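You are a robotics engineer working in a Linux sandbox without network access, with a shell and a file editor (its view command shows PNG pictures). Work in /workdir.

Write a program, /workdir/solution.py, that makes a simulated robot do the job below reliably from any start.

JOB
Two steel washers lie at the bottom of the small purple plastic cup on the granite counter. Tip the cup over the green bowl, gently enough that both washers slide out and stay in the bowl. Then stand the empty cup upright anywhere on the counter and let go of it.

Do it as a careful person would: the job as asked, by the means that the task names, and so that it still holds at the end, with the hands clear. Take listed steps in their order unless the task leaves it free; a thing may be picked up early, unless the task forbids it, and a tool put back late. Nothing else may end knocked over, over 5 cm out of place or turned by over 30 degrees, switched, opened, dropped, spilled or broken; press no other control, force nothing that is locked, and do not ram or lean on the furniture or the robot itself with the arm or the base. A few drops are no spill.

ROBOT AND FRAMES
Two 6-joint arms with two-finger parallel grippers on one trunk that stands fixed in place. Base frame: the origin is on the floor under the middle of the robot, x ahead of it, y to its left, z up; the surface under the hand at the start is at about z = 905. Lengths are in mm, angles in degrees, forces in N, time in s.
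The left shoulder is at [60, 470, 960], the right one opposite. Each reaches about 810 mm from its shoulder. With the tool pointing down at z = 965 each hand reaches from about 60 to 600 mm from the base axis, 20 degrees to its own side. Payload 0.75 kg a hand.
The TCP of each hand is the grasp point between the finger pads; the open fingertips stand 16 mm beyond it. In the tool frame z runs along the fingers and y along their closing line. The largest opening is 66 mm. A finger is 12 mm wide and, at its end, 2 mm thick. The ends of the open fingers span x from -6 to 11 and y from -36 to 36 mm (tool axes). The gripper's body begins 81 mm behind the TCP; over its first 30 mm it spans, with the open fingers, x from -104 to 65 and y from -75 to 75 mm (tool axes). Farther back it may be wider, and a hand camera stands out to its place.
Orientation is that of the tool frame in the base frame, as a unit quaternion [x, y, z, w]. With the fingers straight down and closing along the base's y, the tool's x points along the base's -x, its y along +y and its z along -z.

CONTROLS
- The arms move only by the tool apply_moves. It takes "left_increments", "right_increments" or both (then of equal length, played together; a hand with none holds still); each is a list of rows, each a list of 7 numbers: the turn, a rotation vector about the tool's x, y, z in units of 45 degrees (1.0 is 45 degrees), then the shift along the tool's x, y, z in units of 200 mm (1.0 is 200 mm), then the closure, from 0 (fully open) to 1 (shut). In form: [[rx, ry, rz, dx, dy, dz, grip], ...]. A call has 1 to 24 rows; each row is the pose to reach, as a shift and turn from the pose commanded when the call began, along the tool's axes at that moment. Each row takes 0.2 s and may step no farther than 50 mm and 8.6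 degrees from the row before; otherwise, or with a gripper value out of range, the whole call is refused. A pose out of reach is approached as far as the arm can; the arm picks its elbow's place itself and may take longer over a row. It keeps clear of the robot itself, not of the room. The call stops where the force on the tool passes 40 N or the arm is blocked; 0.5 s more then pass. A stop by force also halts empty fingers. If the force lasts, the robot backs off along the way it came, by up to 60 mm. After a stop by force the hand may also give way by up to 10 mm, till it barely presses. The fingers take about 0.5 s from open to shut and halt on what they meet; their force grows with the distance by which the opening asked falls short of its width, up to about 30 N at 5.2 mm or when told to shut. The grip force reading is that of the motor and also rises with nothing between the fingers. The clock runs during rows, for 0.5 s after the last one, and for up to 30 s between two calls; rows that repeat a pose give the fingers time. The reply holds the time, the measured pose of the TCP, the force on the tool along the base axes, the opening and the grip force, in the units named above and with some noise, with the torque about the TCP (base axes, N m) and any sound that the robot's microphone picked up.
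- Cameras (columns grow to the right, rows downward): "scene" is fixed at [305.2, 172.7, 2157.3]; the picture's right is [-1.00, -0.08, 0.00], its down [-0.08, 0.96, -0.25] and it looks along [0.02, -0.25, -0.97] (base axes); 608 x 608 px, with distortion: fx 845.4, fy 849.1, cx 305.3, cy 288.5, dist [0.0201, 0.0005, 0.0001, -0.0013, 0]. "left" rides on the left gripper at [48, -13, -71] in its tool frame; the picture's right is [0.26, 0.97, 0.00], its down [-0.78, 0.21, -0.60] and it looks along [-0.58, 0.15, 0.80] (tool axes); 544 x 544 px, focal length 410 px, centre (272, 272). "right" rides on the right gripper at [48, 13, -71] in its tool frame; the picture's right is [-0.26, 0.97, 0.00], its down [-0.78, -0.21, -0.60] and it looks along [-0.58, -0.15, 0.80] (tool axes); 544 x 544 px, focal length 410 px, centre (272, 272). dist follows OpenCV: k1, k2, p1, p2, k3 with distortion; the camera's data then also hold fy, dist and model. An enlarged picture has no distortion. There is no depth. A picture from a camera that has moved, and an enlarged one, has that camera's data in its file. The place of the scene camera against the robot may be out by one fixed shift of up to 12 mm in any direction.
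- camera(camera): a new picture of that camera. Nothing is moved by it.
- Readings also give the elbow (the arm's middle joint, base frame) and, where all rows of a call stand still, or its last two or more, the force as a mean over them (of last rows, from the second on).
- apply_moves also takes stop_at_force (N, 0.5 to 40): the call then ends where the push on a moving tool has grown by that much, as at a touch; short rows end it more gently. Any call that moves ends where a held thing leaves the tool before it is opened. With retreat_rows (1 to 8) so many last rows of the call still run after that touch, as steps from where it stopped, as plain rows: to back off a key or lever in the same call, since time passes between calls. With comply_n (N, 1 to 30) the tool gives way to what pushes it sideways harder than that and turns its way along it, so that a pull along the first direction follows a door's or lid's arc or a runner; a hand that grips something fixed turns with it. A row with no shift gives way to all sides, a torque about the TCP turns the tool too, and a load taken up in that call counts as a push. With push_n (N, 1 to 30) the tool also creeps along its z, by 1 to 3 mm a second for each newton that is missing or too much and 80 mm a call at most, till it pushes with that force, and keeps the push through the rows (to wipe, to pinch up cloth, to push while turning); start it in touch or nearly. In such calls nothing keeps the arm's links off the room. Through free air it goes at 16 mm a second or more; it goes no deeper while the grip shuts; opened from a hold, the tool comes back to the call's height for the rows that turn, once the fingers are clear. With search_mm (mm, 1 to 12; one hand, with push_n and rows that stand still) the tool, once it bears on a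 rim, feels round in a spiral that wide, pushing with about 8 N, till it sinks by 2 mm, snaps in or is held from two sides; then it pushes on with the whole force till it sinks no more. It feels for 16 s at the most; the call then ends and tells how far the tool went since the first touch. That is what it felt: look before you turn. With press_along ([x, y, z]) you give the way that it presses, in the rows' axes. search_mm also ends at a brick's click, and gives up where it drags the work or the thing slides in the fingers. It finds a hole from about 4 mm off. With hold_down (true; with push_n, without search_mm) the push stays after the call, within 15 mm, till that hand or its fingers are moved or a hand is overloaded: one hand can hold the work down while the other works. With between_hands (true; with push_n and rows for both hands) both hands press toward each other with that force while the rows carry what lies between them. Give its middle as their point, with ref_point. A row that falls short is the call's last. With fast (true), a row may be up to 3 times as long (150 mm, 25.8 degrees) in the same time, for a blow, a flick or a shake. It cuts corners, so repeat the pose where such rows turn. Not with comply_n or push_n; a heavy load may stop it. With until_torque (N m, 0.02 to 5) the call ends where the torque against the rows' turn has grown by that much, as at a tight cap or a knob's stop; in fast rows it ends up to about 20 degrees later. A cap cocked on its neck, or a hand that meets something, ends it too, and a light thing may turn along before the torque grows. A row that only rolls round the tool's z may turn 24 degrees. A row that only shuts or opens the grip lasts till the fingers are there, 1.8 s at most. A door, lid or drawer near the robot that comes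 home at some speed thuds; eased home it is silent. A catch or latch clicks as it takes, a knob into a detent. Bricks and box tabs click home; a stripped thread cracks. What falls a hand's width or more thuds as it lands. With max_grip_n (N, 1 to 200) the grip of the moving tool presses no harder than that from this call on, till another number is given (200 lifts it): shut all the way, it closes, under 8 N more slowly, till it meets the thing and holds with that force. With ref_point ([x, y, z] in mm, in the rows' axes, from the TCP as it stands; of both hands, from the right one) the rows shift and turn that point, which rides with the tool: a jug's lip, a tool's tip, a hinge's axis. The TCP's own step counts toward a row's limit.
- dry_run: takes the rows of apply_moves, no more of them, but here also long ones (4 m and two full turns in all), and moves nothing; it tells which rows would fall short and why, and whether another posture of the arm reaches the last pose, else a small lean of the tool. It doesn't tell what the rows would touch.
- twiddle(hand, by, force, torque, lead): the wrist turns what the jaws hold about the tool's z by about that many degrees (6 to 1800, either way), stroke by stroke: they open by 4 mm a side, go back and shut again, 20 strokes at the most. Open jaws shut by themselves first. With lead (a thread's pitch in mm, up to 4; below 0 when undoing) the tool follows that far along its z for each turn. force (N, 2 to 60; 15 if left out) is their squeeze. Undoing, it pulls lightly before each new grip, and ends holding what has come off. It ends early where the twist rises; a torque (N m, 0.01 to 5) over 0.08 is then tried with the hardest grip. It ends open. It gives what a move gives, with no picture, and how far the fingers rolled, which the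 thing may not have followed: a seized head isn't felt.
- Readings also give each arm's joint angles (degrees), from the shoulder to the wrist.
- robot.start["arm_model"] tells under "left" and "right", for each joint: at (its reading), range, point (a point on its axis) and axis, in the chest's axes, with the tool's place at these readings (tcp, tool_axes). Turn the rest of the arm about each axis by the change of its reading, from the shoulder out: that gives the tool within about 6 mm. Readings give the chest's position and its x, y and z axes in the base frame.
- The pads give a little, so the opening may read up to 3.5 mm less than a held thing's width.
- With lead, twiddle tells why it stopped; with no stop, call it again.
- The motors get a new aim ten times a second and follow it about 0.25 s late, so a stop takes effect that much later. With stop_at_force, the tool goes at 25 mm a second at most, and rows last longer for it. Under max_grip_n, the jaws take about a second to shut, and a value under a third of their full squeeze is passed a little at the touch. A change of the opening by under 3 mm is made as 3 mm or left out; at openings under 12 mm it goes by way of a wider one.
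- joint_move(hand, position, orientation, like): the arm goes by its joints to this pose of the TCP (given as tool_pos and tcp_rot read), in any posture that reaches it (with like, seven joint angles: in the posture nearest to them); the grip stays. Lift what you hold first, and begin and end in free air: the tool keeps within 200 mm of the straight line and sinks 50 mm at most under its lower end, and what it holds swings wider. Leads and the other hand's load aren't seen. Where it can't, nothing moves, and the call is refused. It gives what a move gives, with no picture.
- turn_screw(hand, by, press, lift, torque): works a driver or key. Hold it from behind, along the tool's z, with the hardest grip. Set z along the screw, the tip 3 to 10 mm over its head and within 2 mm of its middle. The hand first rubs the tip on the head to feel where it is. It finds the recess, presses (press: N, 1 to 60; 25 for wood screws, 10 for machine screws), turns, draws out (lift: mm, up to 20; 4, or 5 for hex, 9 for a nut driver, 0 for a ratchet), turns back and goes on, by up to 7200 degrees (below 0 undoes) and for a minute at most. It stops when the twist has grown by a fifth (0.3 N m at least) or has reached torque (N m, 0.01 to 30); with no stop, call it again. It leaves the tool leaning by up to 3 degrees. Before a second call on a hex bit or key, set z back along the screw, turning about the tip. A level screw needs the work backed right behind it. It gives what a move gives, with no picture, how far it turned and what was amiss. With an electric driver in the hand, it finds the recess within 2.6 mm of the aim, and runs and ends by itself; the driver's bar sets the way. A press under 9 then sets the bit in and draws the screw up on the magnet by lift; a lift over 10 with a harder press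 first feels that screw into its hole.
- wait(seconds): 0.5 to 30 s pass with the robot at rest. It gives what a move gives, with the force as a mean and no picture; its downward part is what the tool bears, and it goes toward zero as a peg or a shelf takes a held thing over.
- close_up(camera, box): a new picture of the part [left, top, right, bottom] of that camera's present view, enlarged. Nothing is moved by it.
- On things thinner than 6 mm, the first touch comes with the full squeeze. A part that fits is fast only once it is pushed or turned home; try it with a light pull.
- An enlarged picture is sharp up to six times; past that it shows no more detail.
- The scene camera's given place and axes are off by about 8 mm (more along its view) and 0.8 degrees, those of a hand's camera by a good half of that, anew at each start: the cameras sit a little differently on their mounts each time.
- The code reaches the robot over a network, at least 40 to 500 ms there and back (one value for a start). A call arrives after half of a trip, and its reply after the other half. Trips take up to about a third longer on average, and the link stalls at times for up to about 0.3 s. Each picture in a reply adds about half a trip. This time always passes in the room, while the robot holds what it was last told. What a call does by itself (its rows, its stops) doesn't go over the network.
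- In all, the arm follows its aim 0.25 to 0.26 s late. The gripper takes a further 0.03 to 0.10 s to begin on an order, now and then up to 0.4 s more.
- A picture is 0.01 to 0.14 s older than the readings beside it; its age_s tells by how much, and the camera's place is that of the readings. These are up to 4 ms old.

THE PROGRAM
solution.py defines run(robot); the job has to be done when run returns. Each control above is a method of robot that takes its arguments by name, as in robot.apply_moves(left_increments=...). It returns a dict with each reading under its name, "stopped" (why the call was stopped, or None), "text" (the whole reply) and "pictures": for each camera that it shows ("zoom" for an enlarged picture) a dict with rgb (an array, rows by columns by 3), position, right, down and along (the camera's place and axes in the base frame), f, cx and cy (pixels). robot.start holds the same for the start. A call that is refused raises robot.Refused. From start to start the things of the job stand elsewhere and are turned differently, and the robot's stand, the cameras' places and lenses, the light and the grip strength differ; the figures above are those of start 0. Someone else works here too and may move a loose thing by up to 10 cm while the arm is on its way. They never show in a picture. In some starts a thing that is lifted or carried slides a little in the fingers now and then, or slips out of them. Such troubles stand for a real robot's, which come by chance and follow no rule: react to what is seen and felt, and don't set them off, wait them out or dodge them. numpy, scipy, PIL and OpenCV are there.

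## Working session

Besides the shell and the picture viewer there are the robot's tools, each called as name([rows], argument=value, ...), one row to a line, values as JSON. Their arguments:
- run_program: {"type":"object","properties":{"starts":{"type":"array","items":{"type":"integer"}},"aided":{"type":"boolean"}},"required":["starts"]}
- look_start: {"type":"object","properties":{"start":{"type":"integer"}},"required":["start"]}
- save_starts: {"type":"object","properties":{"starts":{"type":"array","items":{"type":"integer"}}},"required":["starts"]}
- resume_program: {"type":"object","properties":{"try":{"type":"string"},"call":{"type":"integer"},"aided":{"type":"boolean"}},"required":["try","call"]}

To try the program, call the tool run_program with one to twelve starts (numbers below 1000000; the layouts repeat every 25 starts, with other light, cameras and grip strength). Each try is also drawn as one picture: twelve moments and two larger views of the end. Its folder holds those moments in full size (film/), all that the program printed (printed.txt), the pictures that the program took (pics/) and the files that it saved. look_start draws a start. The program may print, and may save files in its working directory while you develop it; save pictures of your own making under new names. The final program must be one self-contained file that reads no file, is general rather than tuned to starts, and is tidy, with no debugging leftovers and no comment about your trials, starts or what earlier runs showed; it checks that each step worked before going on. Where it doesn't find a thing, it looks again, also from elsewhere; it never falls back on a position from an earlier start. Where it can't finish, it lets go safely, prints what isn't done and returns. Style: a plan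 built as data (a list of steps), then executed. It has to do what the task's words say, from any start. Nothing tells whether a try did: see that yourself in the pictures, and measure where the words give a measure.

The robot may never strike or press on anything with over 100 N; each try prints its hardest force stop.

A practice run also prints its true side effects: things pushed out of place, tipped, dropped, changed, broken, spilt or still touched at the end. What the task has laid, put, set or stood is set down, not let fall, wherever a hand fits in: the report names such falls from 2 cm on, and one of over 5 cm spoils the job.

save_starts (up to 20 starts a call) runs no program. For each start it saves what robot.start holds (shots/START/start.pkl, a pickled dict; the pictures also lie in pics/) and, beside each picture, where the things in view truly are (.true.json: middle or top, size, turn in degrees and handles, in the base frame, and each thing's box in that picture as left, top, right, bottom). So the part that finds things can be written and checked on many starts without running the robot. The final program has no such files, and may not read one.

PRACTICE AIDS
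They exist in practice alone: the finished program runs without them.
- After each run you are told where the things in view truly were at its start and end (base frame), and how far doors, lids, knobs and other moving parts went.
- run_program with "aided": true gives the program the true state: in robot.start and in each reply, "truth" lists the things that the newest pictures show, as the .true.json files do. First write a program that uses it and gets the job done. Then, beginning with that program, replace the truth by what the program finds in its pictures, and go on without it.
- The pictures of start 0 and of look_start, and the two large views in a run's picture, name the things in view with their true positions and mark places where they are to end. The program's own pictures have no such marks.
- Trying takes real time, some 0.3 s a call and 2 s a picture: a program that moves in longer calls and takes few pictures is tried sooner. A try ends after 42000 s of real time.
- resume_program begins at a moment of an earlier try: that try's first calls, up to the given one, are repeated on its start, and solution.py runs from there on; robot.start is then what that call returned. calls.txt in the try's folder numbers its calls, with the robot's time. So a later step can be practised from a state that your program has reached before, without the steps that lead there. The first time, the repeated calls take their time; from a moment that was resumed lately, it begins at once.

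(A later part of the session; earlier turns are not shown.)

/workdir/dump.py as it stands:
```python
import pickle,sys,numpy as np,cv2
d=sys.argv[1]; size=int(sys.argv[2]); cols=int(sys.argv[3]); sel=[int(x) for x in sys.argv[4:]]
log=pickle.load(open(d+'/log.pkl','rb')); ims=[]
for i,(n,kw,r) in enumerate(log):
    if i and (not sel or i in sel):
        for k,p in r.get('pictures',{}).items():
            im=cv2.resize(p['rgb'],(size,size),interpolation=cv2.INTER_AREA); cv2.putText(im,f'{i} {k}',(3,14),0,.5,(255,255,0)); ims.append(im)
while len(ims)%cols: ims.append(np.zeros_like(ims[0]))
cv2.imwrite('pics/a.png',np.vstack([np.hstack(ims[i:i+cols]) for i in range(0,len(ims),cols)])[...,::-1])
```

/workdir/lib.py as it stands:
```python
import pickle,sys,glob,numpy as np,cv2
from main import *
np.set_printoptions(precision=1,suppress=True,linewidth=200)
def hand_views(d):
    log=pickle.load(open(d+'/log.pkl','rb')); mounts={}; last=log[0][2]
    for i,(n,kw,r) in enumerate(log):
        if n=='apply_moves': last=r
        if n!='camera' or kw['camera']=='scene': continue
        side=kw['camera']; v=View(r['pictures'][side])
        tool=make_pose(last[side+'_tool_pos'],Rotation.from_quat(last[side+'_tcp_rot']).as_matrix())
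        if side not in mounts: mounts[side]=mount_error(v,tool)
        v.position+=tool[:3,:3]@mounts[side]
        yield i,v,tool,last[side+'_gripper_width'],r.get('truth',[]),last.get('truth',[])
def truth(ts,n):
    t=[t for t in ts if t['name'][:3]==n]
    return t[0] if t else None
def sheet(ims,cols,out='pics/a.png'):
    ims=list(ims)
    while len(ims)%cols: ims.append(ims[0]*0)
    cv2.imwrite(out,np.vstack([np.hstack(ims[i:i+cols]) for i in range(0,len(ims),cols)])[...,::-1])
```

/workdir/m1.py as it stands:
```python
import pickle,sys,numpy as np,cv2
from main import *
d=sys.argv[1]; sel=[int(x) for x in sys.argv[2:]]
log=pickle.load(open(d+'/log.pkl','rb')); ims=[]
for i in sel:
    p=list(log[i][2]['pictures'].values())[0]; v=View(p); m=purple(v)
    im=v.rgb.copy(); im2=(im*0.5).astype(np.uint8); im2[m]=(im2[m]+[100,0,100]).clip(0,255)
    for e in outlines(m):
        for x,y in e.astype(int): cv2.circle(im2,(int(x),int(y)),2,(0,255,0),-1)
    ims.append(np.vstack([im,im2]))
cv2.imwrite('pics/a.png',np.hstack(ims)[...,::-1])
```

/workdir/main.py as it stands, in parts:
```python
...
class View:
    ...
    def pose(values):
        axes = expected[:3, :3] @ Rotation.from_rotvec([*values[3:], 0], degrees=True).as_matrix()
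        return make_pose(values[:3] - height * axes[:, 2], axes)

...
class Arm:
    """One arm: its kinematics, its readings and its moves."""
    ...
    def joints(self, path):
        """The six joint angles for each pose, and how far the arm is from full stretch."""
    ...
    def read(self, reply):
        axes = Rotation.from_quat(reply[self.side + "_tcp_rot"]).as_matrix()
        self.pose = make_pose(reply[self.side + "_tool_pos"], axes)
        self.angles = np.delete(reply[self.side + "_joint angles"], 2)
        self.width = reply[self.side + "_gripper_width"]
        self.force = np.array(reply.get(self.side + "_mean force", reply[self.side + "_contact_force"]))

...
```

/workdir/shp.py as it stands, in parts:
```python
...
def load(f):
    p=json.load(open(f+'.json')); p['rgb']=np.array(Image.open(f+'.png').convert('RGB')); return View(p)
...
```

run_program(starts=[9,19,20,21,22,23,24,35,42,54,61,77], aided=true)

```text
start 9: the program ran to its end; ended at 87 s after 63 calls; force stops 0; side effects: none; picture: runs/008_start9/film.png
truly, at the start (base frame, mm): toy cup middle [500.0, 248.0, 957.0], turned -90.0 degrees; cereal bowl middle [459.0, 76.0, 944.0], turned -13.0 degrees; washer middle [500.0, 248.0, 921.0], turned -90.0 degrees; granite counter top [580.0, 200.0, 914.0], turned -90.0 degrees; sink tip-out front middle [401.0, -683.0, 790.0], turned to -0.0 degrees (shut 0.0, open 38.0)
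truly, at the end (base frame, mm): toy cup middle [502.0, 251.0, 957.0], turned -77.0 degrees; cereal bowl middle [459.0, 76.0, 944.0], turned -13.0 degrees; washer middle [442.0, 98.0, 931.0], turned 17.0 degrees; washer middle [445.0, 72.0, 931.0], turned -149.0 degrees; granite counter top [580.0, 200.0, 914.0], turned -90.0 degrees; sink tip-out front middle [401.0, -683.0, 790.0], turned to -0.0 degrees (shut 0.0, open 38.0)
truly, parts that move: sink tip-out front turns from 0 (shut) to 38 (open) degrees: -0 at the start, -0 to -0 on the way, -0 at the end
Done: both washers are in the bowl and the empty cup stands on the counter.

start 19: the program ran to its end; ended at 111 s after 63 calls; force stops 0; side effects: none; picture: runs/008_start19/film.png
truly, at the start (base frame, mm): toy cup middle [543.0, 140.0, 957.0], turned -90.0 degrees; cereal bowl middle [456.0, -27.0, 944.0], turned -86.0 degrees; washer middle [543.0, 140.0, 921.0], turned -90.0 degrees; granite counter top [530.0, 0.0, 914.0], turned -90.0 degrees
truly, at the end (base frame, mm): toy cup middle [545.0, 137.0, 957.0], turned -67.0 degrees; cereal bowl middle [456.0, -27.0, 944.0], turned -85.0 degrees; washer middle [469.0, -13.0, 931.0], turned 83.0 degrees; washer middle [442.0, -14.0, 931.0], turned 21.0 degrees; granite counter top [530.0, 0.0, 914.0], turned -90.0 degrees
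truly, parts that move: narrow cabinet drawer slides from 0 (shut) to 400 (open) mm: 0 at the start, 0 to 0 on the way, 0 at the end
Done: both washers are in the bowl and the empty cup stands on the counter.

start 20: the program ran to its end; ended at 110 s after 62 calls; force stops 0; side effects: none; picture: runs/008_start20/film.png
truly, at the start (base frame, mm): toy cup middle [450.0, -24.0, 957.0], turned -90.0 degrees; cereal bowl middle [533.0, -272.0, 944.0], turned 66.0 degrees; washer middle [450.0, -24.0, 921.0], turned -90.0 degrees; granite counter top [530.0, -100.0, 914.0], turned -90.0 degrees; toaster dial middle [560.0, 769.0, 961.0], turned to 120.0 degrees (shut 0.0, open 240.0)
truly, at the end (base frame, mm): toy cup middle [452.0, -23.0, 957.0], turned -92.0 degrees; cereal bowl middle [533.0, -272.0, 944.0], turned 65.0 degrees; washer middle [551.0, -285.0, 931.0], turned -14.0 degrees; washer middle [536.0, -264.0, 931.0], turned 5.0 degrees; granite counter top [530.0, -100.0, 914.0], turned -90.0 degrees; toaster dial middle [560.0, 769.0, 961.0], turned to 120.0 degrees (shut 0.0, open 240.0)
truly, parts that move: toaster dial turns from 0 (shut) to 240 (open) degrees: 120 at the start, 120 to 120 on the way, 120 at the end; narrow cabinet drawer slides from 0 (shut) to 400 (open) mm: 0 at the start, 0 to 0 on the way, 0 at the end; garbage disposal switch turns from -24 (shut) to 24 (open) degrees: -24 at the start, -24 to -24 on the way, -24 at the end
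Done: both washers are in the bowl and the empty cup stands on the counter.

start 21: the program ran to its end; ended at 124 s after 69 calls; force stops 0; side effects: none; picture: runs/008_start21/film.png
truly, at the start (base frame, mm): toy cup middle [523.0, 90.0, 957.0], turned -90.0 degrees; cereal bowl middle [415.0, -71.0, 944.0], turned 19.0 degrees; dishwasher start button middle [276.0, -375.0, 835.0], slid to -0.0 (shut 0.0, open 3.0); toaster cancel button middle [516.0, 749.0, 961.0], slid to -0.0 (shut 0.0, open 3.0); narrow cabinet drawer middle [481.0, 337.0, 775.0], slid to 0.0 (shut 0.0, open 400.0)
truly, at the end (base frame, mm): toy cup middle [525.0, 90.0, 957.0], turned -91.0 degrees; cereal bowl middle [415.0, -71.0, 944.0], turned 19.0 degrees; washer middle [398.0, -50.0, 933.0], turned 26.0 degrees; washer middle [404.0, -57.0, 931.0], turned 5.0 degrees; granite counter top [480.0, -50.0, 914.0], turned -90.0 degrees; dishwasher start button middle [276.0, -375.0, 835.0], slid to -0.0 (shut 0.0, open 3.0); toaster cancel button middle [516.0, 749.0, 961.0], slid to -0.0 (shut 0.0, open 3.0)
truly, parts that move: dishwasher start button slides from 0 (shut) to 3 (open) mm: -0 at the start, -0 to -0 on the way, -0 at the end; toaster cancel button slides from 0 (shut) to 3 (open) mm: -0 at the start, -0 to -0 on the way, -0 at the end; narrow cabinet drawer slides from 0 (shut) to 400 (open) mm: 0 at the start, 0 to 0 on the way, 0 at the end
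Could not check that the cup is empty: something has been moved.
Done: both washers are in the bowl and the empty cup stands on the counter.

start 22: the program ran to its end; ended at 120 s after 49 calls; force stops 0; side effects: none; picture: runs/008_start22/film.png
truly, at the start (base frame, mm): toy cup middle [395.0, 140.0, 957.0], turned -90.0 degrees; cereal bowl middle [432.0, -29.0, 944.0], turned -103.0 degrees; washer middle [395.0, 140.0, 921.0], turned -90.0 degrees; granite counter top [530.0, 0.0, 914.0], turned -90.0 degrees
truly, at the end (base frame, mm): toy cup middle [395.0, 140.0, 957.0], turned -90.0 degrees; cereal bowl middle [432.0, -29.0, 944.0], turned -103.0 degrees; washer middle [395.0, 140.0, 921.0], turned -90.0 degrees; granite counter top [530.0, 0.0, 914.0], turned -90.0 degrees
truly, parts that move: narrow cabinet drawer slides from 0 (shut) to 400 (open) mm: 0 at the start, 0 to 0 on the way, 0 at the end
Could not look into the bowl: the bowl does not stand where it did.
Could not look into the bowl: the bowl does not stand where it did.
Could not look into the bowl: the bowl does not stand where it did.
Could not look into the bowl: the bowl does not stand where it did.
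Could not look into the bowl: the bowl does not stand where it did.
Could not look into the bowl: the bowl does not stand where it did.
Could not look into the bowl: the bowl does not stand where it did.
Not done: the cup has not been tipped over the bowl; the cup has not been seen empty; no washer has been seen in the bowl; the cup has not been seen standing free on the counter.

start 23: the program ran to its end; ended at 95 s after 62 calls; force stops 0; side effects: none; picture: runs/008_start23/film.png
truly, at the start (base frame, mm): toy cup middle [450.0, -71.0, 957.0], turned -90.0 degrees; cereal bowl middle [540.0, -261.0, 944.0], turned -162.0 degrees; washer middle [450.0, -71.0, 921.0], turned -90.0 degrees; granite counter top [530.0, -100.0, 914.0], turned -90.0 degrees; toaster cancel button middle [566.0, 699.0, 961.0], slid to -0.0 (shut 0.0, open 3.0)
truly, at the end (base frame, mm): toy cup middle [451.0, -71.0, 957.0], turned -86.0 degrees; cereal bowl middle [540.0, -261.0, 944.0], turned -162.0 degrees; washer middle [536.0, -283.0, 931.0], turned 178.0 degrees; washer middle [515.0, -255.0, 931.0], turned 102.0 degrees; granite counter top [530.0, -100.0, 914.0], turned -90.0 degrees; toaster cancel button middle [566.0, 699.0, 961.0], slid to -0.0 (shut 0.0, open 3.0)
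truly, parts that move: toaster cancel button slides from 0 (shut) to 3 (open) mm: -0 at the start, -0 to -0 on the way, -0 at the end; narrow cabinet drawer slides from 0 (shut) to 400 (open) mm: 0 at the start, 0 to 0 on the way, 0 at the end
Done: both washers are in the bowl and the empty cup stands on the counter.

start 24: the program ran to its end; ended at 90 s after 63 calls; force stops 0; side effects: none; picture: runs/008_start24/film.png
truly, at the start (base frame, mm): toy cup middle [400.0, 73.0, 957.0], turned -90.0 degrees; cereal bowl middle [524.0, -110.0, 944.0], turned -40.0 degrees; washer middle [400.0, 73.0, 921.0], turned -90.0 degrees; granite counter top [480.0, -200.0, 914.0], turned -90.0 degrees; toaster cancel button middle [516.0, 599.0, 961.0], slid to -0.0 (shut 0.0, open 3.0); toaster dial middle [510.0, 669.0, 961.0], turned to 120.0 degrees (shut 0.0, open 240.0); toaster lever middle [605.0, 635.0, 1023.0], slid to -0.0 (shut 0.0, open 60.0); toaster middle [645.0, 635.0, 1001.0], turned -90.0 degrees
truly, at the end (base frame, mm): toy cup middle [400.0, 74.0, 957.0], turned -102.0 degrees; cereal bowl middle [524.0, -110.0, 944.0], turned -40.0 degrees; washer middle [509.0, -110.0, 933.0], turned -137.0 degrees; washer middle [513.0, -121.0, 931.0], turned 144.0 degrees; granite counter top [480.0, -200.0, 914.0], turned -90.0 degrees; toaster cancel button middle [516.0, 599.0, 961.0], slid to -0.0 (shut 0.0, open 3.0); toaster dial middle [510.0, 669.0, 961.0], turned to 120.0 degrees (shut 0.0, open 240.0); toaster lever middle [605.0, 635.0, 1023.0], slid to -0.0 (shut 0.0, open 60.0); toaster middle [645.0, 635.0, 1001.0], turned -90.0 degrees
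truly, parts that move: toaster cancel button slides from 0 (shut) to 3 (open) mm: -0 at the start, -0 to -0 on the way, -0 at the end; toaster dial turns from 0 (shut) to 240 (open) degrees: 120 at the start, 120 to 120 on the way, 120 at the end; toaster lever slides from 0 (shut) to 60 (open) mm: -0 at the start, -0 to -0 on the way, -0 at the end
Done: both washers are in the bowl and the empty cup stands on the counter.

start 35: the program ran to its end; ended at 128 s after 74 calls; force stops 1, the hardest at 40 N; side effects: none; picture: runs/008_start35/film.png
truly, at the start (base frame, mm): toy cup middle [544.0, 90.0, 957.0], turned -90.0 degrees; cereal bowl middle [546.0, -102.0, 944.0], turned -2.0 degrees; washer middle [544.0, 90.0, 921.0], turned -90.0 degrees; granite counter top [480.0, -50.0, 914.0], turned -90.0 degrees; narrow cabinet drawer middle [481.0, 337.0, 775.0], slid to 0.0 (shut 0.0, open 400.0)
truly, at the end (base frame, mm): toy cup middle [544.0, 90.0, 957.0], turned -90.0 degrees; cereal bowl middle [546.0, -102.0, 944.0], turned -2.0 degrees; washer middle [546.0, -82.0, 931.0], turned 111.0 degrees; washer middle [520.0, -117.0, 931.0], turned 110.0 degrees; granite counter top [480.0, -50.0, 914.0], turned -90.0 degrees; narrow cabinet drawer middle [481.0, 337.0, 775.0], slid to 0.0 (shut 0.0, open 400.0)
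truly, parts that move: narrow cabinet drawer slides from 0 (shut) to 400 (open) mm: 0 at the start, 0 to 0 on the way, 0 at the end
Could not check that the washers are in the bowl: the right arm was stopped: stopped in row 11 (right hand): the force on the tool passed its limit at 40 N (the readings are from after the stop); the commanded pose is now the measured one.
Done: both washers are in the bowl and the empty cup stands on the counter.

start 42: the program ran to its end; ended at 82 s after 60 calls; force stops 0; side effects: none; picture: runs/008_start42/film.png
truly, at the start (base frame, mm): toy cup middle [500.0, -52.0, 957.0], turned -90.0 degrees; cereal bowl middle [423.0, -176.0, 944.0], turned -96.0 degrees; washer middle [500.0, -52.0, 921.0], turned -90.0 degrees; granite counter top [580.0, -50.0, 914.0], turned -90.0 degrees; dishwasher start button middle [376.0, -375.0, 835.0], slid to -0.0 (shut 0.0, open 3.0)
truly, at the end (base frame, mm): toy cup middle [500.0, -52.0, 957.0], turned -87.0 degrees; cereal bowl middle [423.0, -176.0, 944.0], turned -96.0 degrees; washer middle [400.0, -165.0, 933.0], turned -67.0 degrees; washer middle [402.0, -179.0, 931.0], turned -174.0 degrees; granite counter top [580.0, -50.0, 914.0], turned -90.0 degrees; dishwasher start button middle [376.0, -375.0, 835.0], slid to -0.0 (shut 0.0, open 3.0)
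truly, parts that move: dishwasher start button slides from 0 (shut) to 3 (open) mm: -0 at the start, -0 to -0 on the way, -0 at the end; narrow cabinet drawer slides from 0 (shut) to 400 (open) mm: 0 at the start, 0 to 0 on the way, 0 at the end
Done: both washers are in the bowl and the empty cup stands on the counter.

start 54: the program ran to its end; ended at 137 s after 96 calls; force stops 0; side effects: none; picture: runs/008_start54/film.png
truly, at the start (base frame, mm): toy cup middle [450.0, 197.0, 957.0], turned -90.0 degrees; cereal bowl middle [490.0, -118.0, 944.0], turned 162.0 degrees; washer middle [450.0, 197.0, 921.0], turned -90.0 degrees; granite counter top [530.0, -50.0, 914.0], turned -90.0 degrees
truly, at the end (base frame, mm): toy cup middle [383.0, 94.0, 957.0], turned -89.0 degrees; cereal bowl middle [490.0, -118.0, 944.0], turned 162.0 degrees; washer middle [468.0, -100.0, 931.0], turned 118.0 degrees; washer middle [510.0, -131.0, 931.0], turned -1.0 degrees; granite counter top [530.0, -50.0, 914.0], turned -90.0 degrees
truly, parts that move: narrow cabinet drawer slides from 0 (shut) to 400 (open) mm: 0 at the start, 0 to 0 on the way, 0 at the end
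Done: both washers are in the bowl and the empty cup stands on the counter.

start 61: the program ran to its end; ended at 85 s after 62 calls; force stops 0; side effects: none; picture: runs/008_start61/film.png
truly, at the start (base frame, mm): toy cup middle [450.0, -23.0, 957.0], turned -90.0 degrees; cereal bowl middle [566.0, -149.0, 944.0], turned -98.0 degrees; washer middle [450.0, -23.0, 921.0], turned -90.0 degrees
truly, at the end (base frame, mm): toy cup middle [449.0, -23.0, 957.0], turned -102.0 degrees; cereal bowl middle [566.0, -149.0, 944.0], turned -98.0 degrees; washer middle [571.0, -150.0, 932.0], turned 65.0 degrees; washer middle [558.0, -159.0, 931.0], turned 41.0 degrees
truly, parts that move: narrow cabinet drawer slides from 0 (shut) to 400 (open) mm: 0 at the start, 0 to 0 on the way, 0 at the end; garbage disposal switch turns from -24 (shut) to 24 (open) degrees: -24 at the start, -24 to -24 on the way, -24 at the end
Done: both washers are in the bowl and the empty cup stands on the counter.

start 77: the program ran to its end; ended at 92 s after 64 calls; force stops 0; side effects: none; picture: runs/008_start77/film.png
truly, at the start (base frame, mm): toy cup middle [450.0, 140.0, 957.0], turned -90.0 degrees; cereal bowl middle [438.0, -112.0, 944.0], turned -132.0 degrees; washer middle [450.0, 140.0, 921.0], turned -90.0 degrees; granite counter top [580.0, 0.0, 914.0], turned -90.0 degrees; dishwasher start button middle [376.0, -325.0, 835.0], slid to -0.0 (shut 0.0, open 3.0)
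truly, at the end (base frame, mm): toy cup middle [454.0, 141.0, 957.0], turned -84.0 degrees; cereal bowl middle [438.0, -112.0, 944.0], turned -132.0 degrees; washer middle [418.0, -95.0, 932.0], turned -138.0 degrees; washer middle [426.0, -114.0, 931.0], turned -90.0 degrees; granite counter top [580.0, 0.0, 914.0], turned -90.0 degrees; dishwasher start button middle [376.0, -325.0, 835.0], slid to -0.0 (shut 0.0, open 3.0)
truly, parts that move: dishwasher start button slides from 0 (shut) to 3 (open) mm: -0 at the start, -0 to -0 on the way, -0 at the end; narrow cabinet drawer slides from 0 (shut) to 400 (open) mm: 0 at the start, 0 to 0 on the way, 0 at the end
Done: both washers are in the bowl and the empty cup stands on the counter.
```

```bash
cd /workdir && head -16 runs/008_start22/out.txt | cut -c1-200; echo ....; tail -32 runs/008_start35/out.txt | cut -c1-200; echo ....; grep -v '^  #' runs/008_start21/out.txt | cut -c1-160; python3 dump.py runs/008_start22 544 3 1 3 4 5
```

```text
== find the cup and the bowl
survey [383.5 118.1 914. ] [420.6 -49.  914. ]
== choose a grip
plan 0.4 left [-102.4   33. ] -85
== look into the bowl
  #2 t4.5 l n14 z1124.0 Fz-8.6 w65.9   t[395,140,957,0] c[432,-29,944,0] w[395,140,921,0]
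  #3 t8.1 l n13 z1079.2 Fz-4.4 w65.9   t[395,140,957,0] c[432,-29,944,0] w[395,140,921,0]
mount [-5.3  1.1  0. ]
bowl [415.7 -36.4 960.6] [-24.9 -12.4  50.1] [21.1 25.6 -5.8]
Could not look into the bowl: the bowl does not stand where it did.
== park the left arm
  #6 t13.4 l n14 z1137.7 Fz7.9 w65.9   t[395,140,957,0] c[432,-29,944,0] w[395,140,921,0]
  #7 t17.0 l n13 z1179.6 Fz9.8 w65.9   t[395,140,957,0] c[432,-29,944,0] w[395,140,921,0]
== park the right arm
== find the cup and the bowl
survey [383.4 117.6 914. ] [420.7 -49.  914. ]
....
held [ 24.1   0.5 -14.1] [ 48.4  -0.5 -30.7] centre [544.7  91.4 951. ] 1.1
== let go of the cup
  #59 t91.4 r n5 z965.6 Fz2.5 w66.0   t[544,90,957,0] c[546,-102,944,0] w[546,-82,931,0]
  #60 t95.3 r n16 z1065.9 Fz-10.1 w66.0   t[544,90,957,0] c[546,-102,944,0] w[546,-82,931,0]
cup [546.1  89.9 991.7] [ 1.1  1.3 57.3] [-0.2 -2.6 -1.8]
== check that the cup is empty
  #62 t99.5 r n14 z1060.5 Fz3.0 w66.0   t[544,90,957,0] c[546,-102,944,0] w[546,-82,931,0]
mount [-2.3 -2.2  0.4]
cup [544.9  89.  992.8] [ 0.6  1.3 57.3] [-0.5 -1.   1.1]
empty True
== check that the washers are in the bowl
  #65 t103.5 r n21 z1069.1 Fz-7.7 w66.0 stopped in row 11 (right hand): the force on the tool passed its limit at 40 N (the readings are from after the stop); the commanded pose is now the measured on
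Could not check that the washers are in the bowl: the right arm was stopped: stopped in row 11 (right hand): the force on the tool passed its limit at 40 N (the readings are from after the stop); the 
== park the left arm
== park the right arm
  #66 t107.5 r n16 z1149.0 Fz10.6 w66.0  ['stops so far: 1, the hardest at 40 N'] t[544,90,957,0] c[546,-102,944,0] w[546,-82,931,0] w[520,-117,931,0]
  #67 t111.3 r n15 z1176.4 Fz9.4 w66.0  ['stops so far: 1, the hardest at 40 N'] t[544,90,957,0] c[546,-102,944,0] w[546,-82,931,0] w[520,-117,931,0]
== find the cup and the bowl
survey [544.2  87.  914. ] [ 549.3 -104.2  914. ]
== choose a grip
plan 9.2 right [37. 33.] 7
== look into the bowl
  #69 t115.9 r n14 z1132.4 Fz-9.9 w66.0  ['stops so far: 1, the hardest at 40 N'] t[544,90,957,0] c[546,-102,944,0] w[546,-82,931,0] w[520,-117,931,0]
  #70 t119.3 r n13 z1084.9 Fz-5.2 w66.0  ['stops so far: 1, the hardest at 40 N'] t[544,90,957,0] c[546,-102,944,0] w[546,-82,931,0] w[520,-117,931,0]
mount [-4.5 -1.5  2.2]
bowl [ 548.8 -102.7  970.7] [-0.2  1.4 57.3] [-0.3 -0.1 -3.2]
steel 2.12
== park the left arm
== park the right arm
  #73 t124.5 r n15 z1135.7 Fz6.0 w66.0  ['stops so far: 1, the hardest at 40 N'] t[544,90,957,0] c[546,-102,944,0] w[546,-82,931,0] w[520,-117,931,0]
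  #74 t127.9 r n13 z1178.1 Fz10.4 w66.0  ['stops so far: 1, the hardest at 40 N'] t[544,90,957,0] c[546,-102,944,0] w[546,-82,931,0] w[520,-117,931,0]
Done: both washers are in the bowl and the empty cup stands on the counter.
....
== find the cup and the bowl
survey [534.2 105.6 914. ] [422.5 -64.3 914. ]
== choose a grip
plan 1.2 left [-79.5  33. ] -86
== look into the bowl
mount [-1.9 -0.4  2.6]
bowl [409.1 -65.5 969.4] [ 0.9 -0.4 57.3] [-14.4  -0.8  -4.6]
steel 0.0
== look into the cup
mount [-1.5 -1.5  3.4]
cup [520.1  90.8 998.7] [ 2.7  2.7 57.2] [ -3.7 -18.1   4.5]
empty False
== close in on the cup
cup [520.8  88.7 997. ] [ 6.8 10.9 55.8] [ -5.3 -14.2   0.3]
cup [ 526.7   91.8 1004.9] [ 3.3  3.6 57.1] [11.1 13.9  6. ]
cup [ 526.2   92.8 1002.7] [ 2.7  2.6 57.2] [ 0.4  2.5 -2.3]
cup [ 527.8   93.2 1001.9] [ 3.2  1.9 57.2] [ 0.9  1.5 -0.8]
== pick up the cup
held [ 24.9  -0.6 -14.1] [ 48.4  -0.4 -30.6] centre [524.6  91.4 959.6] 3.6
held [ 25.7  -0.6 -14.7] [ 48.5  -0.5 -30.4] centre [523.1  91.3 978.9] 4.1
== carry the cup to the bowl
pour (0.598866978601495, -85.84267872320953) [408.1 -65.  909.4]
held [ 25.4  -0.5 -14.6] [ 48.8  -0.2 -30. ] centre [ 410.8  -58.1 1032.8] 1.4
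under [ 2.2 -1.6 -0. ]
== tip the cup
held [ 24.7  -1.3 -14.5] [ 48.7  -0.  -30.1] centre [ 448.6  -68.6 1017.5] 58.8
held [ 24.6  -1.4 -14.6] [ 48.7  -0.2 -30.2] centre [ 444.9  -84.9 1009.8] 89.9
held [ 24.3  -1.4 -14. ] [ 48.4  -0.7 -30.7] centre [ 438.9  -91.5 1008.7] 103.3
held [ 23.3  -2.3 -12.3] [ 50.   -5.1 -27.5] centre [ 415.6  -98.9 1001.7] 118.4
held [ 26.2  -0.5 -14.9] [ 48.7  -0.7 -30.1] centre [ 409.8  -60.1 1051.2] 3.1
== set the cup down
held [ 24.7  -0.8 -14. ] [ 48.5  -0.6 -30.6] centre [527.3  90.3 987.2] 3.6
held [ 24.8  -0.1 -14.4] [ 48.3   0.3 -30.9] centre [527.5  92.4 959.5] 3.6
== let go of the cup
cup [522.5  89.  997.6] [ 7.1  9.6 56. ] [-13.2 -16.3  -2.6]
== check that the cup is empty
Could not check that the cup is empty: something has been moved.
== free the hand
== park the left arm
== park the right arm
== find the cup and the bowl
survey [528.   91.1 914. ] [408.1 -65.1 914. ]
== choose a grip
plan 1.5 left [-81.  33.] -77
== look into the bowl
mount [-1.5 -0.7  1.9]
bowl [409.9 -65.2 966.1] [ 2.3  0.9 57.2] [-0.6 -1.1 -7.8]
steel 1.81
== look into the cup
mount [ 0.4 -1.1  2.6]
cup [522.6  92.  999.2] [ 3.1  1.7 57.2] [-9.4 -0.5  8.2]
empty True
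== park the left arm
== park the right arm
Done: both washers are in the bowl and the empty cup stands on the counter.
```

View /workdir/pics/a.png

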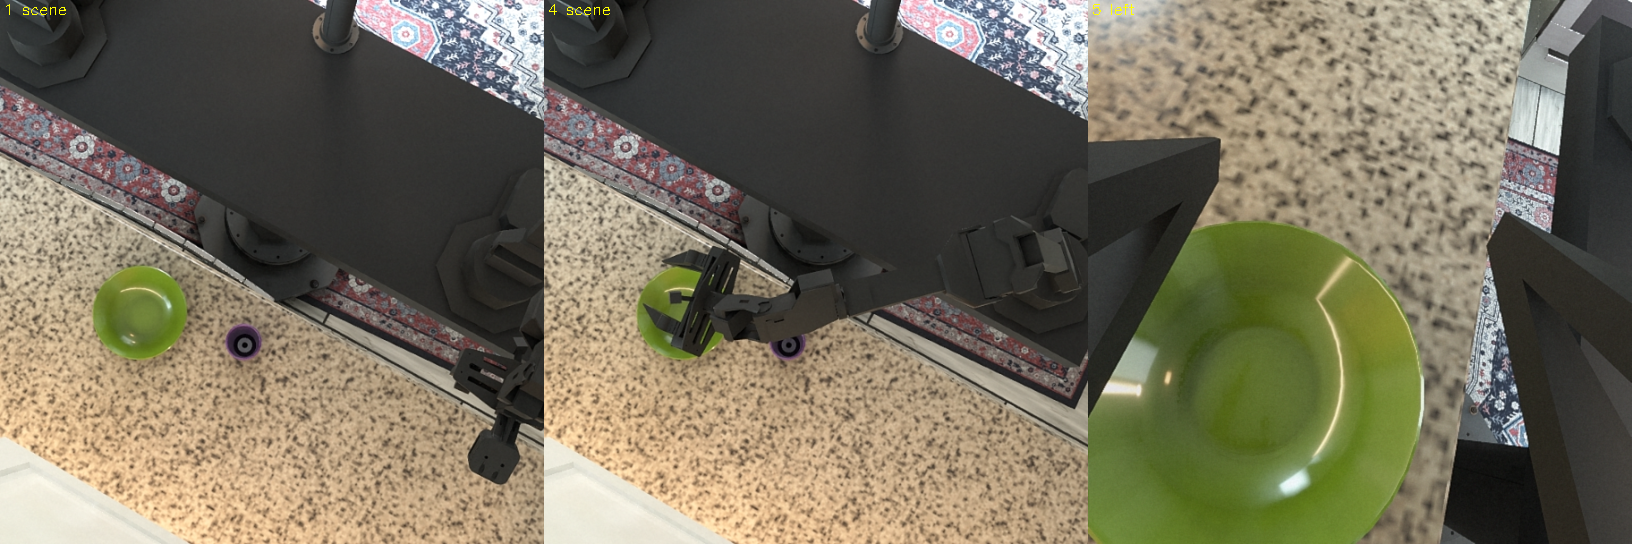

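View /workdir/runs/008_start35/film.png

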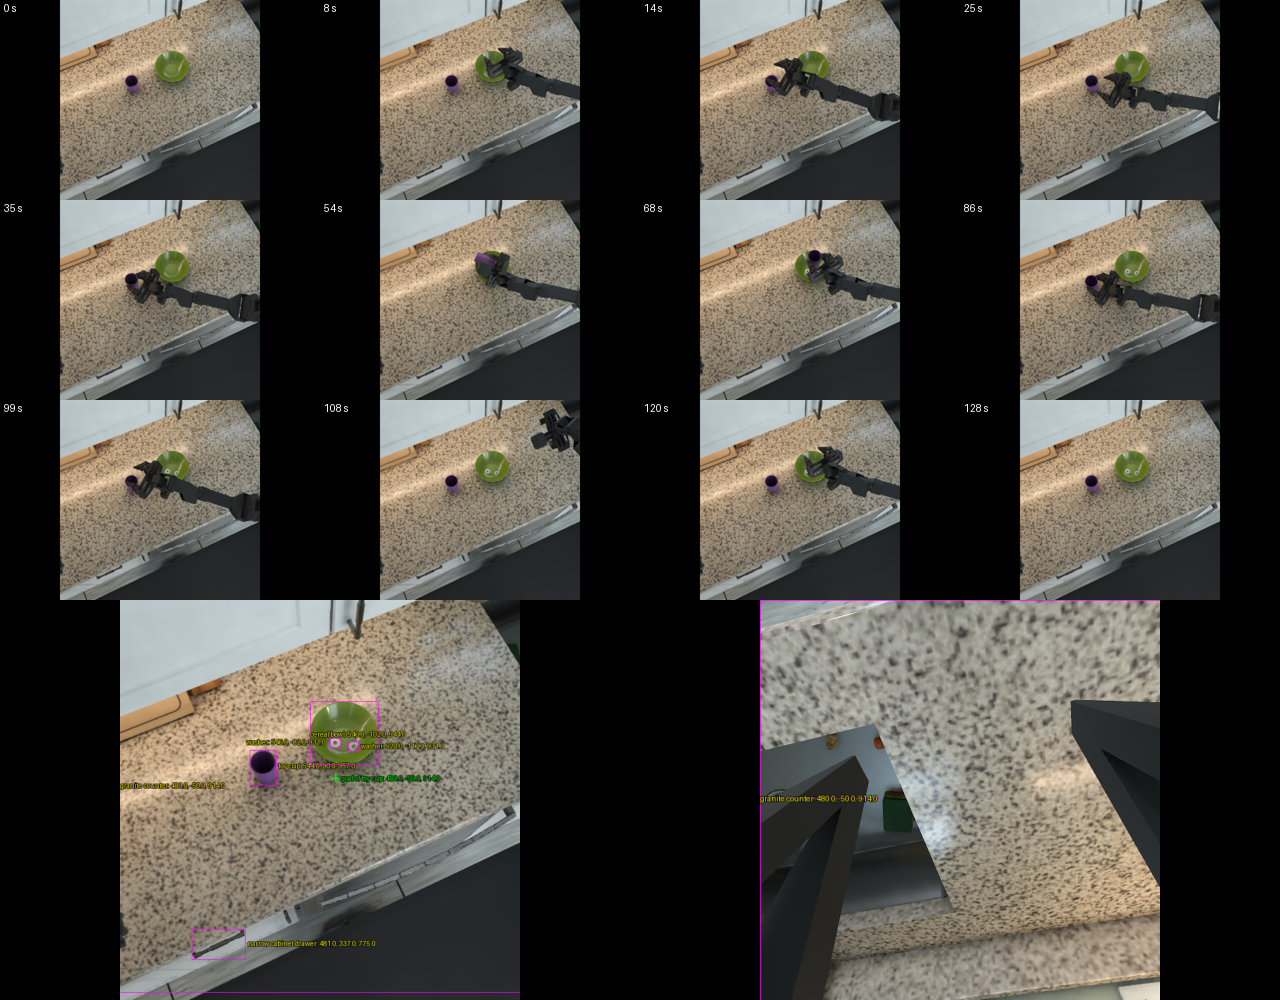

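```bash
cd /workdir && python3 - <<'E'
from lib import *
log=pickle.load(open('runs/008_start35/log.pkl','rb'))
class R: start=log[0][2]
arm=Arm(R,'right')
for i,(n,kw,r) in enumerate(log):
    if n=='apply_moves':
        arm.read(r); print(i,r['right_tool_pos'],r['right_contact_force'],r['right_joint angles'],'slack',arm.joints(arm.pose[None])[1].round())
print(log[65][2]['text'][:700])
E
grep -n 'camera' runs/008_start21/calls.txt | head -12; python3 m1.py runs/008_start21 8 10 12
```

```text
2 [491.9, -361.6, 1119.8] [-14.6, -6.3, -8.1] [24.7, 3.1, 0.0, 80.3, -24.8, 77.4, -61.7] slack [107.]
3 [548.5, -101.3, 1079.1] [-14.9, -15.7, -5.2] [47.2, 23.7, 0.0, 70.7, -47.7, 47.1, -118.8] slack [80.]
6 [543.0, 73.9, 1071.9] [-5.6, -8.0, 0.6] [52.0, 56.3, 0.0, 13.6, -16.4, 55.0, -162.5] slack [0.]
9 [499.4, 52.2, 1057.5] [19.2, 27.2, 4.9] [54.3, 36.0, 0.0, 53.4, -24.4, 39.2, -150.9] slack [41.]
10 [497.9, 52.5, 1056.9] [12.2, 17.0, 1.2] [54.4, 35.8, 0.0, 53.9, -24.3, 38.8, -150.9] slack [42.]
11 [497.1, 55.2, 1063.4] [-0.4, -0.2, -7.3] [54.3, 35.7, 0.0, 53.1, -23.1, 38.7, -151.7] slack [40.]
13 [501.4, 55.8, 995.1] [0.3, 3.1, 5.5] [54.1, 38.5, 0.0, 60.4, -28.7, 31.2, -144.9] slack [55.]
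14 [502.3, 56.7, 1007.8] [-0.5, 0.8, -7.7] [54.1, 37.9, 0.0, 59.7, -28.5, 31.1, -145.2] slack [54.]
15 [502.3, 56.1, 1007.3] [15.3, 23.5, 0.8] [54.1, 37.8, 0.0, 59.9, -28.7, 31.0, -145.1] slack [54.]
18 [525.9, 75.0, 980.4] [-18.4, -24.8, -4.2] [53.3, 46.8, 0.0, 48.6, -25.8, 33.1, -149.1] slack [32.]
20 [543.9, 89.7, 965.4] [-20.5, -29.5, -2.6] [52.8, 54.8, 0.0, 36.5, -23.4, 36.1, -152.1] slack [15.]
22 [544.9, 90.4, 966.1] [3.5, 7.6, 5.1] [52.7, 55.2, 0.0, 35.7, -23.2, 36.3, -152.4] slack [14.]
24 [543.5, 89.4, 983.4] [1.3, 4.0, -8.5] [52.7, 54.9, 0.0, 32.9, -21.3, 39.5, -154.6] slack [11.]
27 [538.4, -100.6, 1050.5] [15.4, 18.1, 1.1] [48.3, 23.6, 0.0, 76.3, -52.4, 45.1, -112.6] slack [95.]
30 [538.3, -102.7, 1050.2] [15.6, 18.8, 0.8] [48.3, 23.3, 0.0, 76.9, -53.1, 45.1, -112.2] slack [97.]
31 [546.0, -77.6, 1024.5] [-14.4, -17.9, -3.6] [49.6, 29.2, 0.0, 72.3, -54.5, 45.2, -38.1] slack [84.]
34 [554.4, -78.7, 1007.8] [2.2, 5.0, 5.3] [48.7, 31.1, 0.0, 72.0, -54.6, 43.8, 4.9] slack [84.]
36 [560.8, -84.3, 1004.1] [-1.9, -1.0, 3.7] [47.7, 31.2, 0.0, 72.7, -55.3, 42.3, 28.8] slack [85.]
38 [565.4, -100.2, 997.1] [16.7, 18.4, -2.3] [46.0, 29.8, 0.0, 76.6, -57.4, 39.5, 73.5] slack [96.]
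40 [551.6, -75.4, 1027.7] [3.2, 1.3, -8.1] [49.2, 29.9, 0.0, 70.8, -54.3, 45.0, -7.8] slack [80.]
41 [536.7, -102.2, 1058.1] [11.8, 13.4, -2.1] [48.4, 22.8, 0.0, 76.2, -52.0, 45.6, -113.7] slack [95.]
44 [544.0, 89.9, 990.1] [-21.1, -31.1, -5.2] [52.8, 54.6, 0.0, 32.4, -21.6, 39.6, -155.1] slack [10.]
46 [544.5, 91.4, 977.0] [21.2, 29.9, 2.3] [52.9, 55.2, 0.0, 33.8, -22.7, 37.8, -153.1] slack [12.]
47 [544.3, 91.4, 975.2] [21.8, 29.7, 1.3] [52.9, 55.1, 0.0, 34.3, -23.0, 37.4, -152.8] slack [12.]
48 [544.1, 91.5, 973.1] [21.4, 29.3, 2.0] [52.9, 55.1, 0.0, 34.8, -23.2, 37.0, -152.5] slack [13.]
49 [543.6, 91.5, 971.3] [21.6, 28.6, 1.4] [52.9, 55.0, 0.0, 35.4, -23.3, 36.5, -152.3] slack [14.]
50 [543.9, 91.4, 970.0] [20.4, 29.3, 1.3] [52.9, 54.9, 0.0, 35.7, -23.6, 36.2, -152.0] slack [14.]
51 [543.7, 90.9, 967.8] [21.4, 29.7, 2.1] [52.9, 54.8, 0.0, 36.3, -23.9, 35.8, -151.7] slack [15.]
52 [543.9, 91.0, 968.3] [14.0, 19.4, 0.5] [52.9, 54.8, 0.0, 36.3, -24.0, 35.7, -151.5] slack [15.]
53 [543.5, 91.3, 965.7] [20.7, 30.0, 1.4] [52.9, 54.7, 0.0, 37.0, -24.4, 35.1, -151.1] slack [16.]
54 [543.7, 91.5, 966.2] [15.2, 20.5, 1.3] [52.9, 54.7, 0.0, 37.1, -24.5, 34.9, -150.9] slack [15.]
55 [543.7, 91.7, 965.6] [21.3, 30.8, 2.2] [52.9, 54.5, 0.0, 37.7, -24.9, 34.2, -150.6] slack [16.]
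56 [543.7, 91.7, 965.6] [20.9, 28.9, 2.3] [52.9, 54.5, 0.0, 37.8, -25.0, 34.1, -150.4] slack [16.]
57 [543.4, 91.7, 965.6] [-1.8, -4.2, -6.2] [52.9, 54.5, 0.0, 37.7, -24.7, 34.3, -150.7] slack [16.]
59 [543.5, 90.9, 965.6] [5.1, 8.6, 1.3] [52.9, 54.4, 0.0, 37.7, -24.9, 34.5, -150.4] slack [16.]
60 [497.9, 59.1, 1065.9] [-0.7, -1.6, -10.1] [54.8, 36.3, 0.0, 52.3, -25.4, 38.4, -150.1] slack [38.]
62 [535.5, 80.6, 1060.5] [2.4, 3.9, 3.0] [52.6, 56.8, 0.0, 14.0, -15.0, 55.4, -163.5] slack [0.]
65 [556.0, 12.0, 1069.1] [-18.1, -21.9, -7.7] [50.5, 44.4, 0.0, 34.9, -28.0, 54.6, -145.9] slack [13.]
66 [517.9, -310.7, 1149.0] [20.6, 9.6, 10.6] [24.1, 11.6, 0.0, 61.7, -12.1, 83.5, -70.9] slack [58.]
67 [300.3, -471.5, 1176.4] [13.2, 0.6, 9.4] [-0.9, -18.1, 0.0, 86.0, 0.8, 112.4, -0.7] slack [125.]
69 [499.8, -360.7, 1132.4] [-15.6, -7.5, -9.9] [23.8, 4.2, 0.0, 76.5, -23.4, 78.4, -61.9] slack [96.]
70 [549.8, -101.9, 1084.9] [-13.6, -16.2, -5.2] [47.1, 23.4, 0.0, 70.5, -48.0, 46.7, -118.6] slack [80.]
73 [482.8, -374.4, 1135.7] [14.3, 6.2, 6.0] [22.9, 1.6, 0.0, 78.6, -22.8, 80.6, -56.7] slack [102.]
74 [300.6, -471.7, 1178.1] [13.0, 1.2, 10.4] [-0.6, -18.0, 0.0, 85.6, 0.2, 112.6, -0.7] slack [123.]
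clock: 103.5
left_tool_pos: [299.8, 469.9, 1157.7]
left_tcp_rot: [-0.001, 1.0, 0.002, -0.004]
left_contact_force: [0.2, 0.1, -0.6]
left_moment: [-0.02, 0.0, -0.03]
left_gripper_width: 66.0
left_gripper_force: 0.1
left_joint angles: [0.2, -19.3, 0.0, 90.9, -0.2, 109.0, 0.2]
left_elbow: [17.0, 469.9, 1263.1]
right_tool_pos: [556.0, 12.0, 1069.1]
right_tcp_rot: [0.877, 0.178, 0.44, -0.081]
right_contact_force: [-18.1, -21.9, -7.7]
right_moment: [-0.38, 0.23, -0.28]
right_gripper_width: 66.0
right_gripper_force: 0.1
right_joint angles: [50.5, 44.4, 0.0, 34.9, -28.0, 54.6, -145.9]
right_elbow: [220.0, -275.1, 1132.9]
right joints allow a turn about the tool's z of: [320.0, -30.0]
chest position: 
1:1 0.2 s camera
4:4 8.6 s camera
5:5 9.2 s camera
7:7 12.5 s camera
8:8 13.2 s camera
10:10 15.9 s camera
13:13 20.0 s camera
14:14 20.6 s camera
17:17 24.1 s camera
19:19 26.3 s camera
21:21 30.0 s camera
23:23 32.6 s cameraTraceback (most recent call last):
  File "/workdir/m1.py", line 8, in <module>
    for e in outlines(m):
             ^^^^^^^^
NameError: name 'outlines' is not defined. Did you mean: 'outside'?
```

```bash
cd /workdir && sed -i 's/for e in outlines(m):/for _,e in patches(m,15):/' m1.py && python3 - <<'E'
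from lib import *
bins=[0,10,20,30,45,60,80,110,400]
print(bins)
for d in sorted(glob.glob('runs/00[678]_*')):
    log=pickle.load(open(d+'/log.pkl','rb'))
    class R: start=log[0][2]
    arms={s:Arm(R,s) for s in('left','right')}; m=np.zeros(len(bins)-1)
    for i,(n,kw,r) in enumerate(log):
        if n=='apply_moves':
            s='left' if 'left_increments' in kw else 'right'; a=arms[s]; a.read(r)
            k=np.searchsorted(bins,max(0.1,a.joints(a.pose[None])[1][0]))-1; m[k]=max(m[k],np.linalg.norm(r[s+'_contact_force']))
    print(d[5:].ljust(12),*[f'{x:3.0f}' if x else '  .' for x in m])
E
python3 m1.py runs/008_start21 8 10 13
```

```text
[0, 10, 20, 30, 45, 60, 80, 110, 400]
006_start10   36  36   .  36  25   .  25  21
006_start17    .   .   .   .  27   9  22  20
006_start4     .   .   .   .  27  26  22  22
006_start8     .   .   .   .   .   .  22  21
007_start11    .   .   .   .  25  26  23  18
007_start12    .   .  34  10  20  25  21  19
007_start13    .   .   .   .   .  22  24  17
007_start14    .   .   .   .  29   8  23  17
007_start15    .   .   .   .  20  24  22  18
007_start16    .   .   .   .   .  22  20  19
007_start18    .   .   .   .  21  26  20  14
007_start2     .   .   .  32  30  21   .  19
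007_start3     .  37  39  34  26  29  25  21
007_start6     .   .   .   .  26  23  22  25
007_start7     .   .  28   .  21  20  17  17
007_start9     .   .  30   .   .  21   .  15
008_start19    .   .   .   .  23  25  22  19
008_start20    .   .   .  23  25  24  19  18
008_start21    .   .   .   .  23  25  22  17
008_start22    .   .   .   .   .  23  22  17
008_start23    .   .   .  26   .   .  21  19
008_start24    .   .   .  26   .  21  22  13
008_start35   10  38   .  34  28  22  25  17
008_start42    .   .   .  30   .  10  26  20
008_start54    .   .   .  27  26   8  23  22
008_start61    .   .   .   .  23  25  24  21
008_start77    .   .  31  19  31  26  22  21
008_start9     .   .   .   .   .   .  16  20
```

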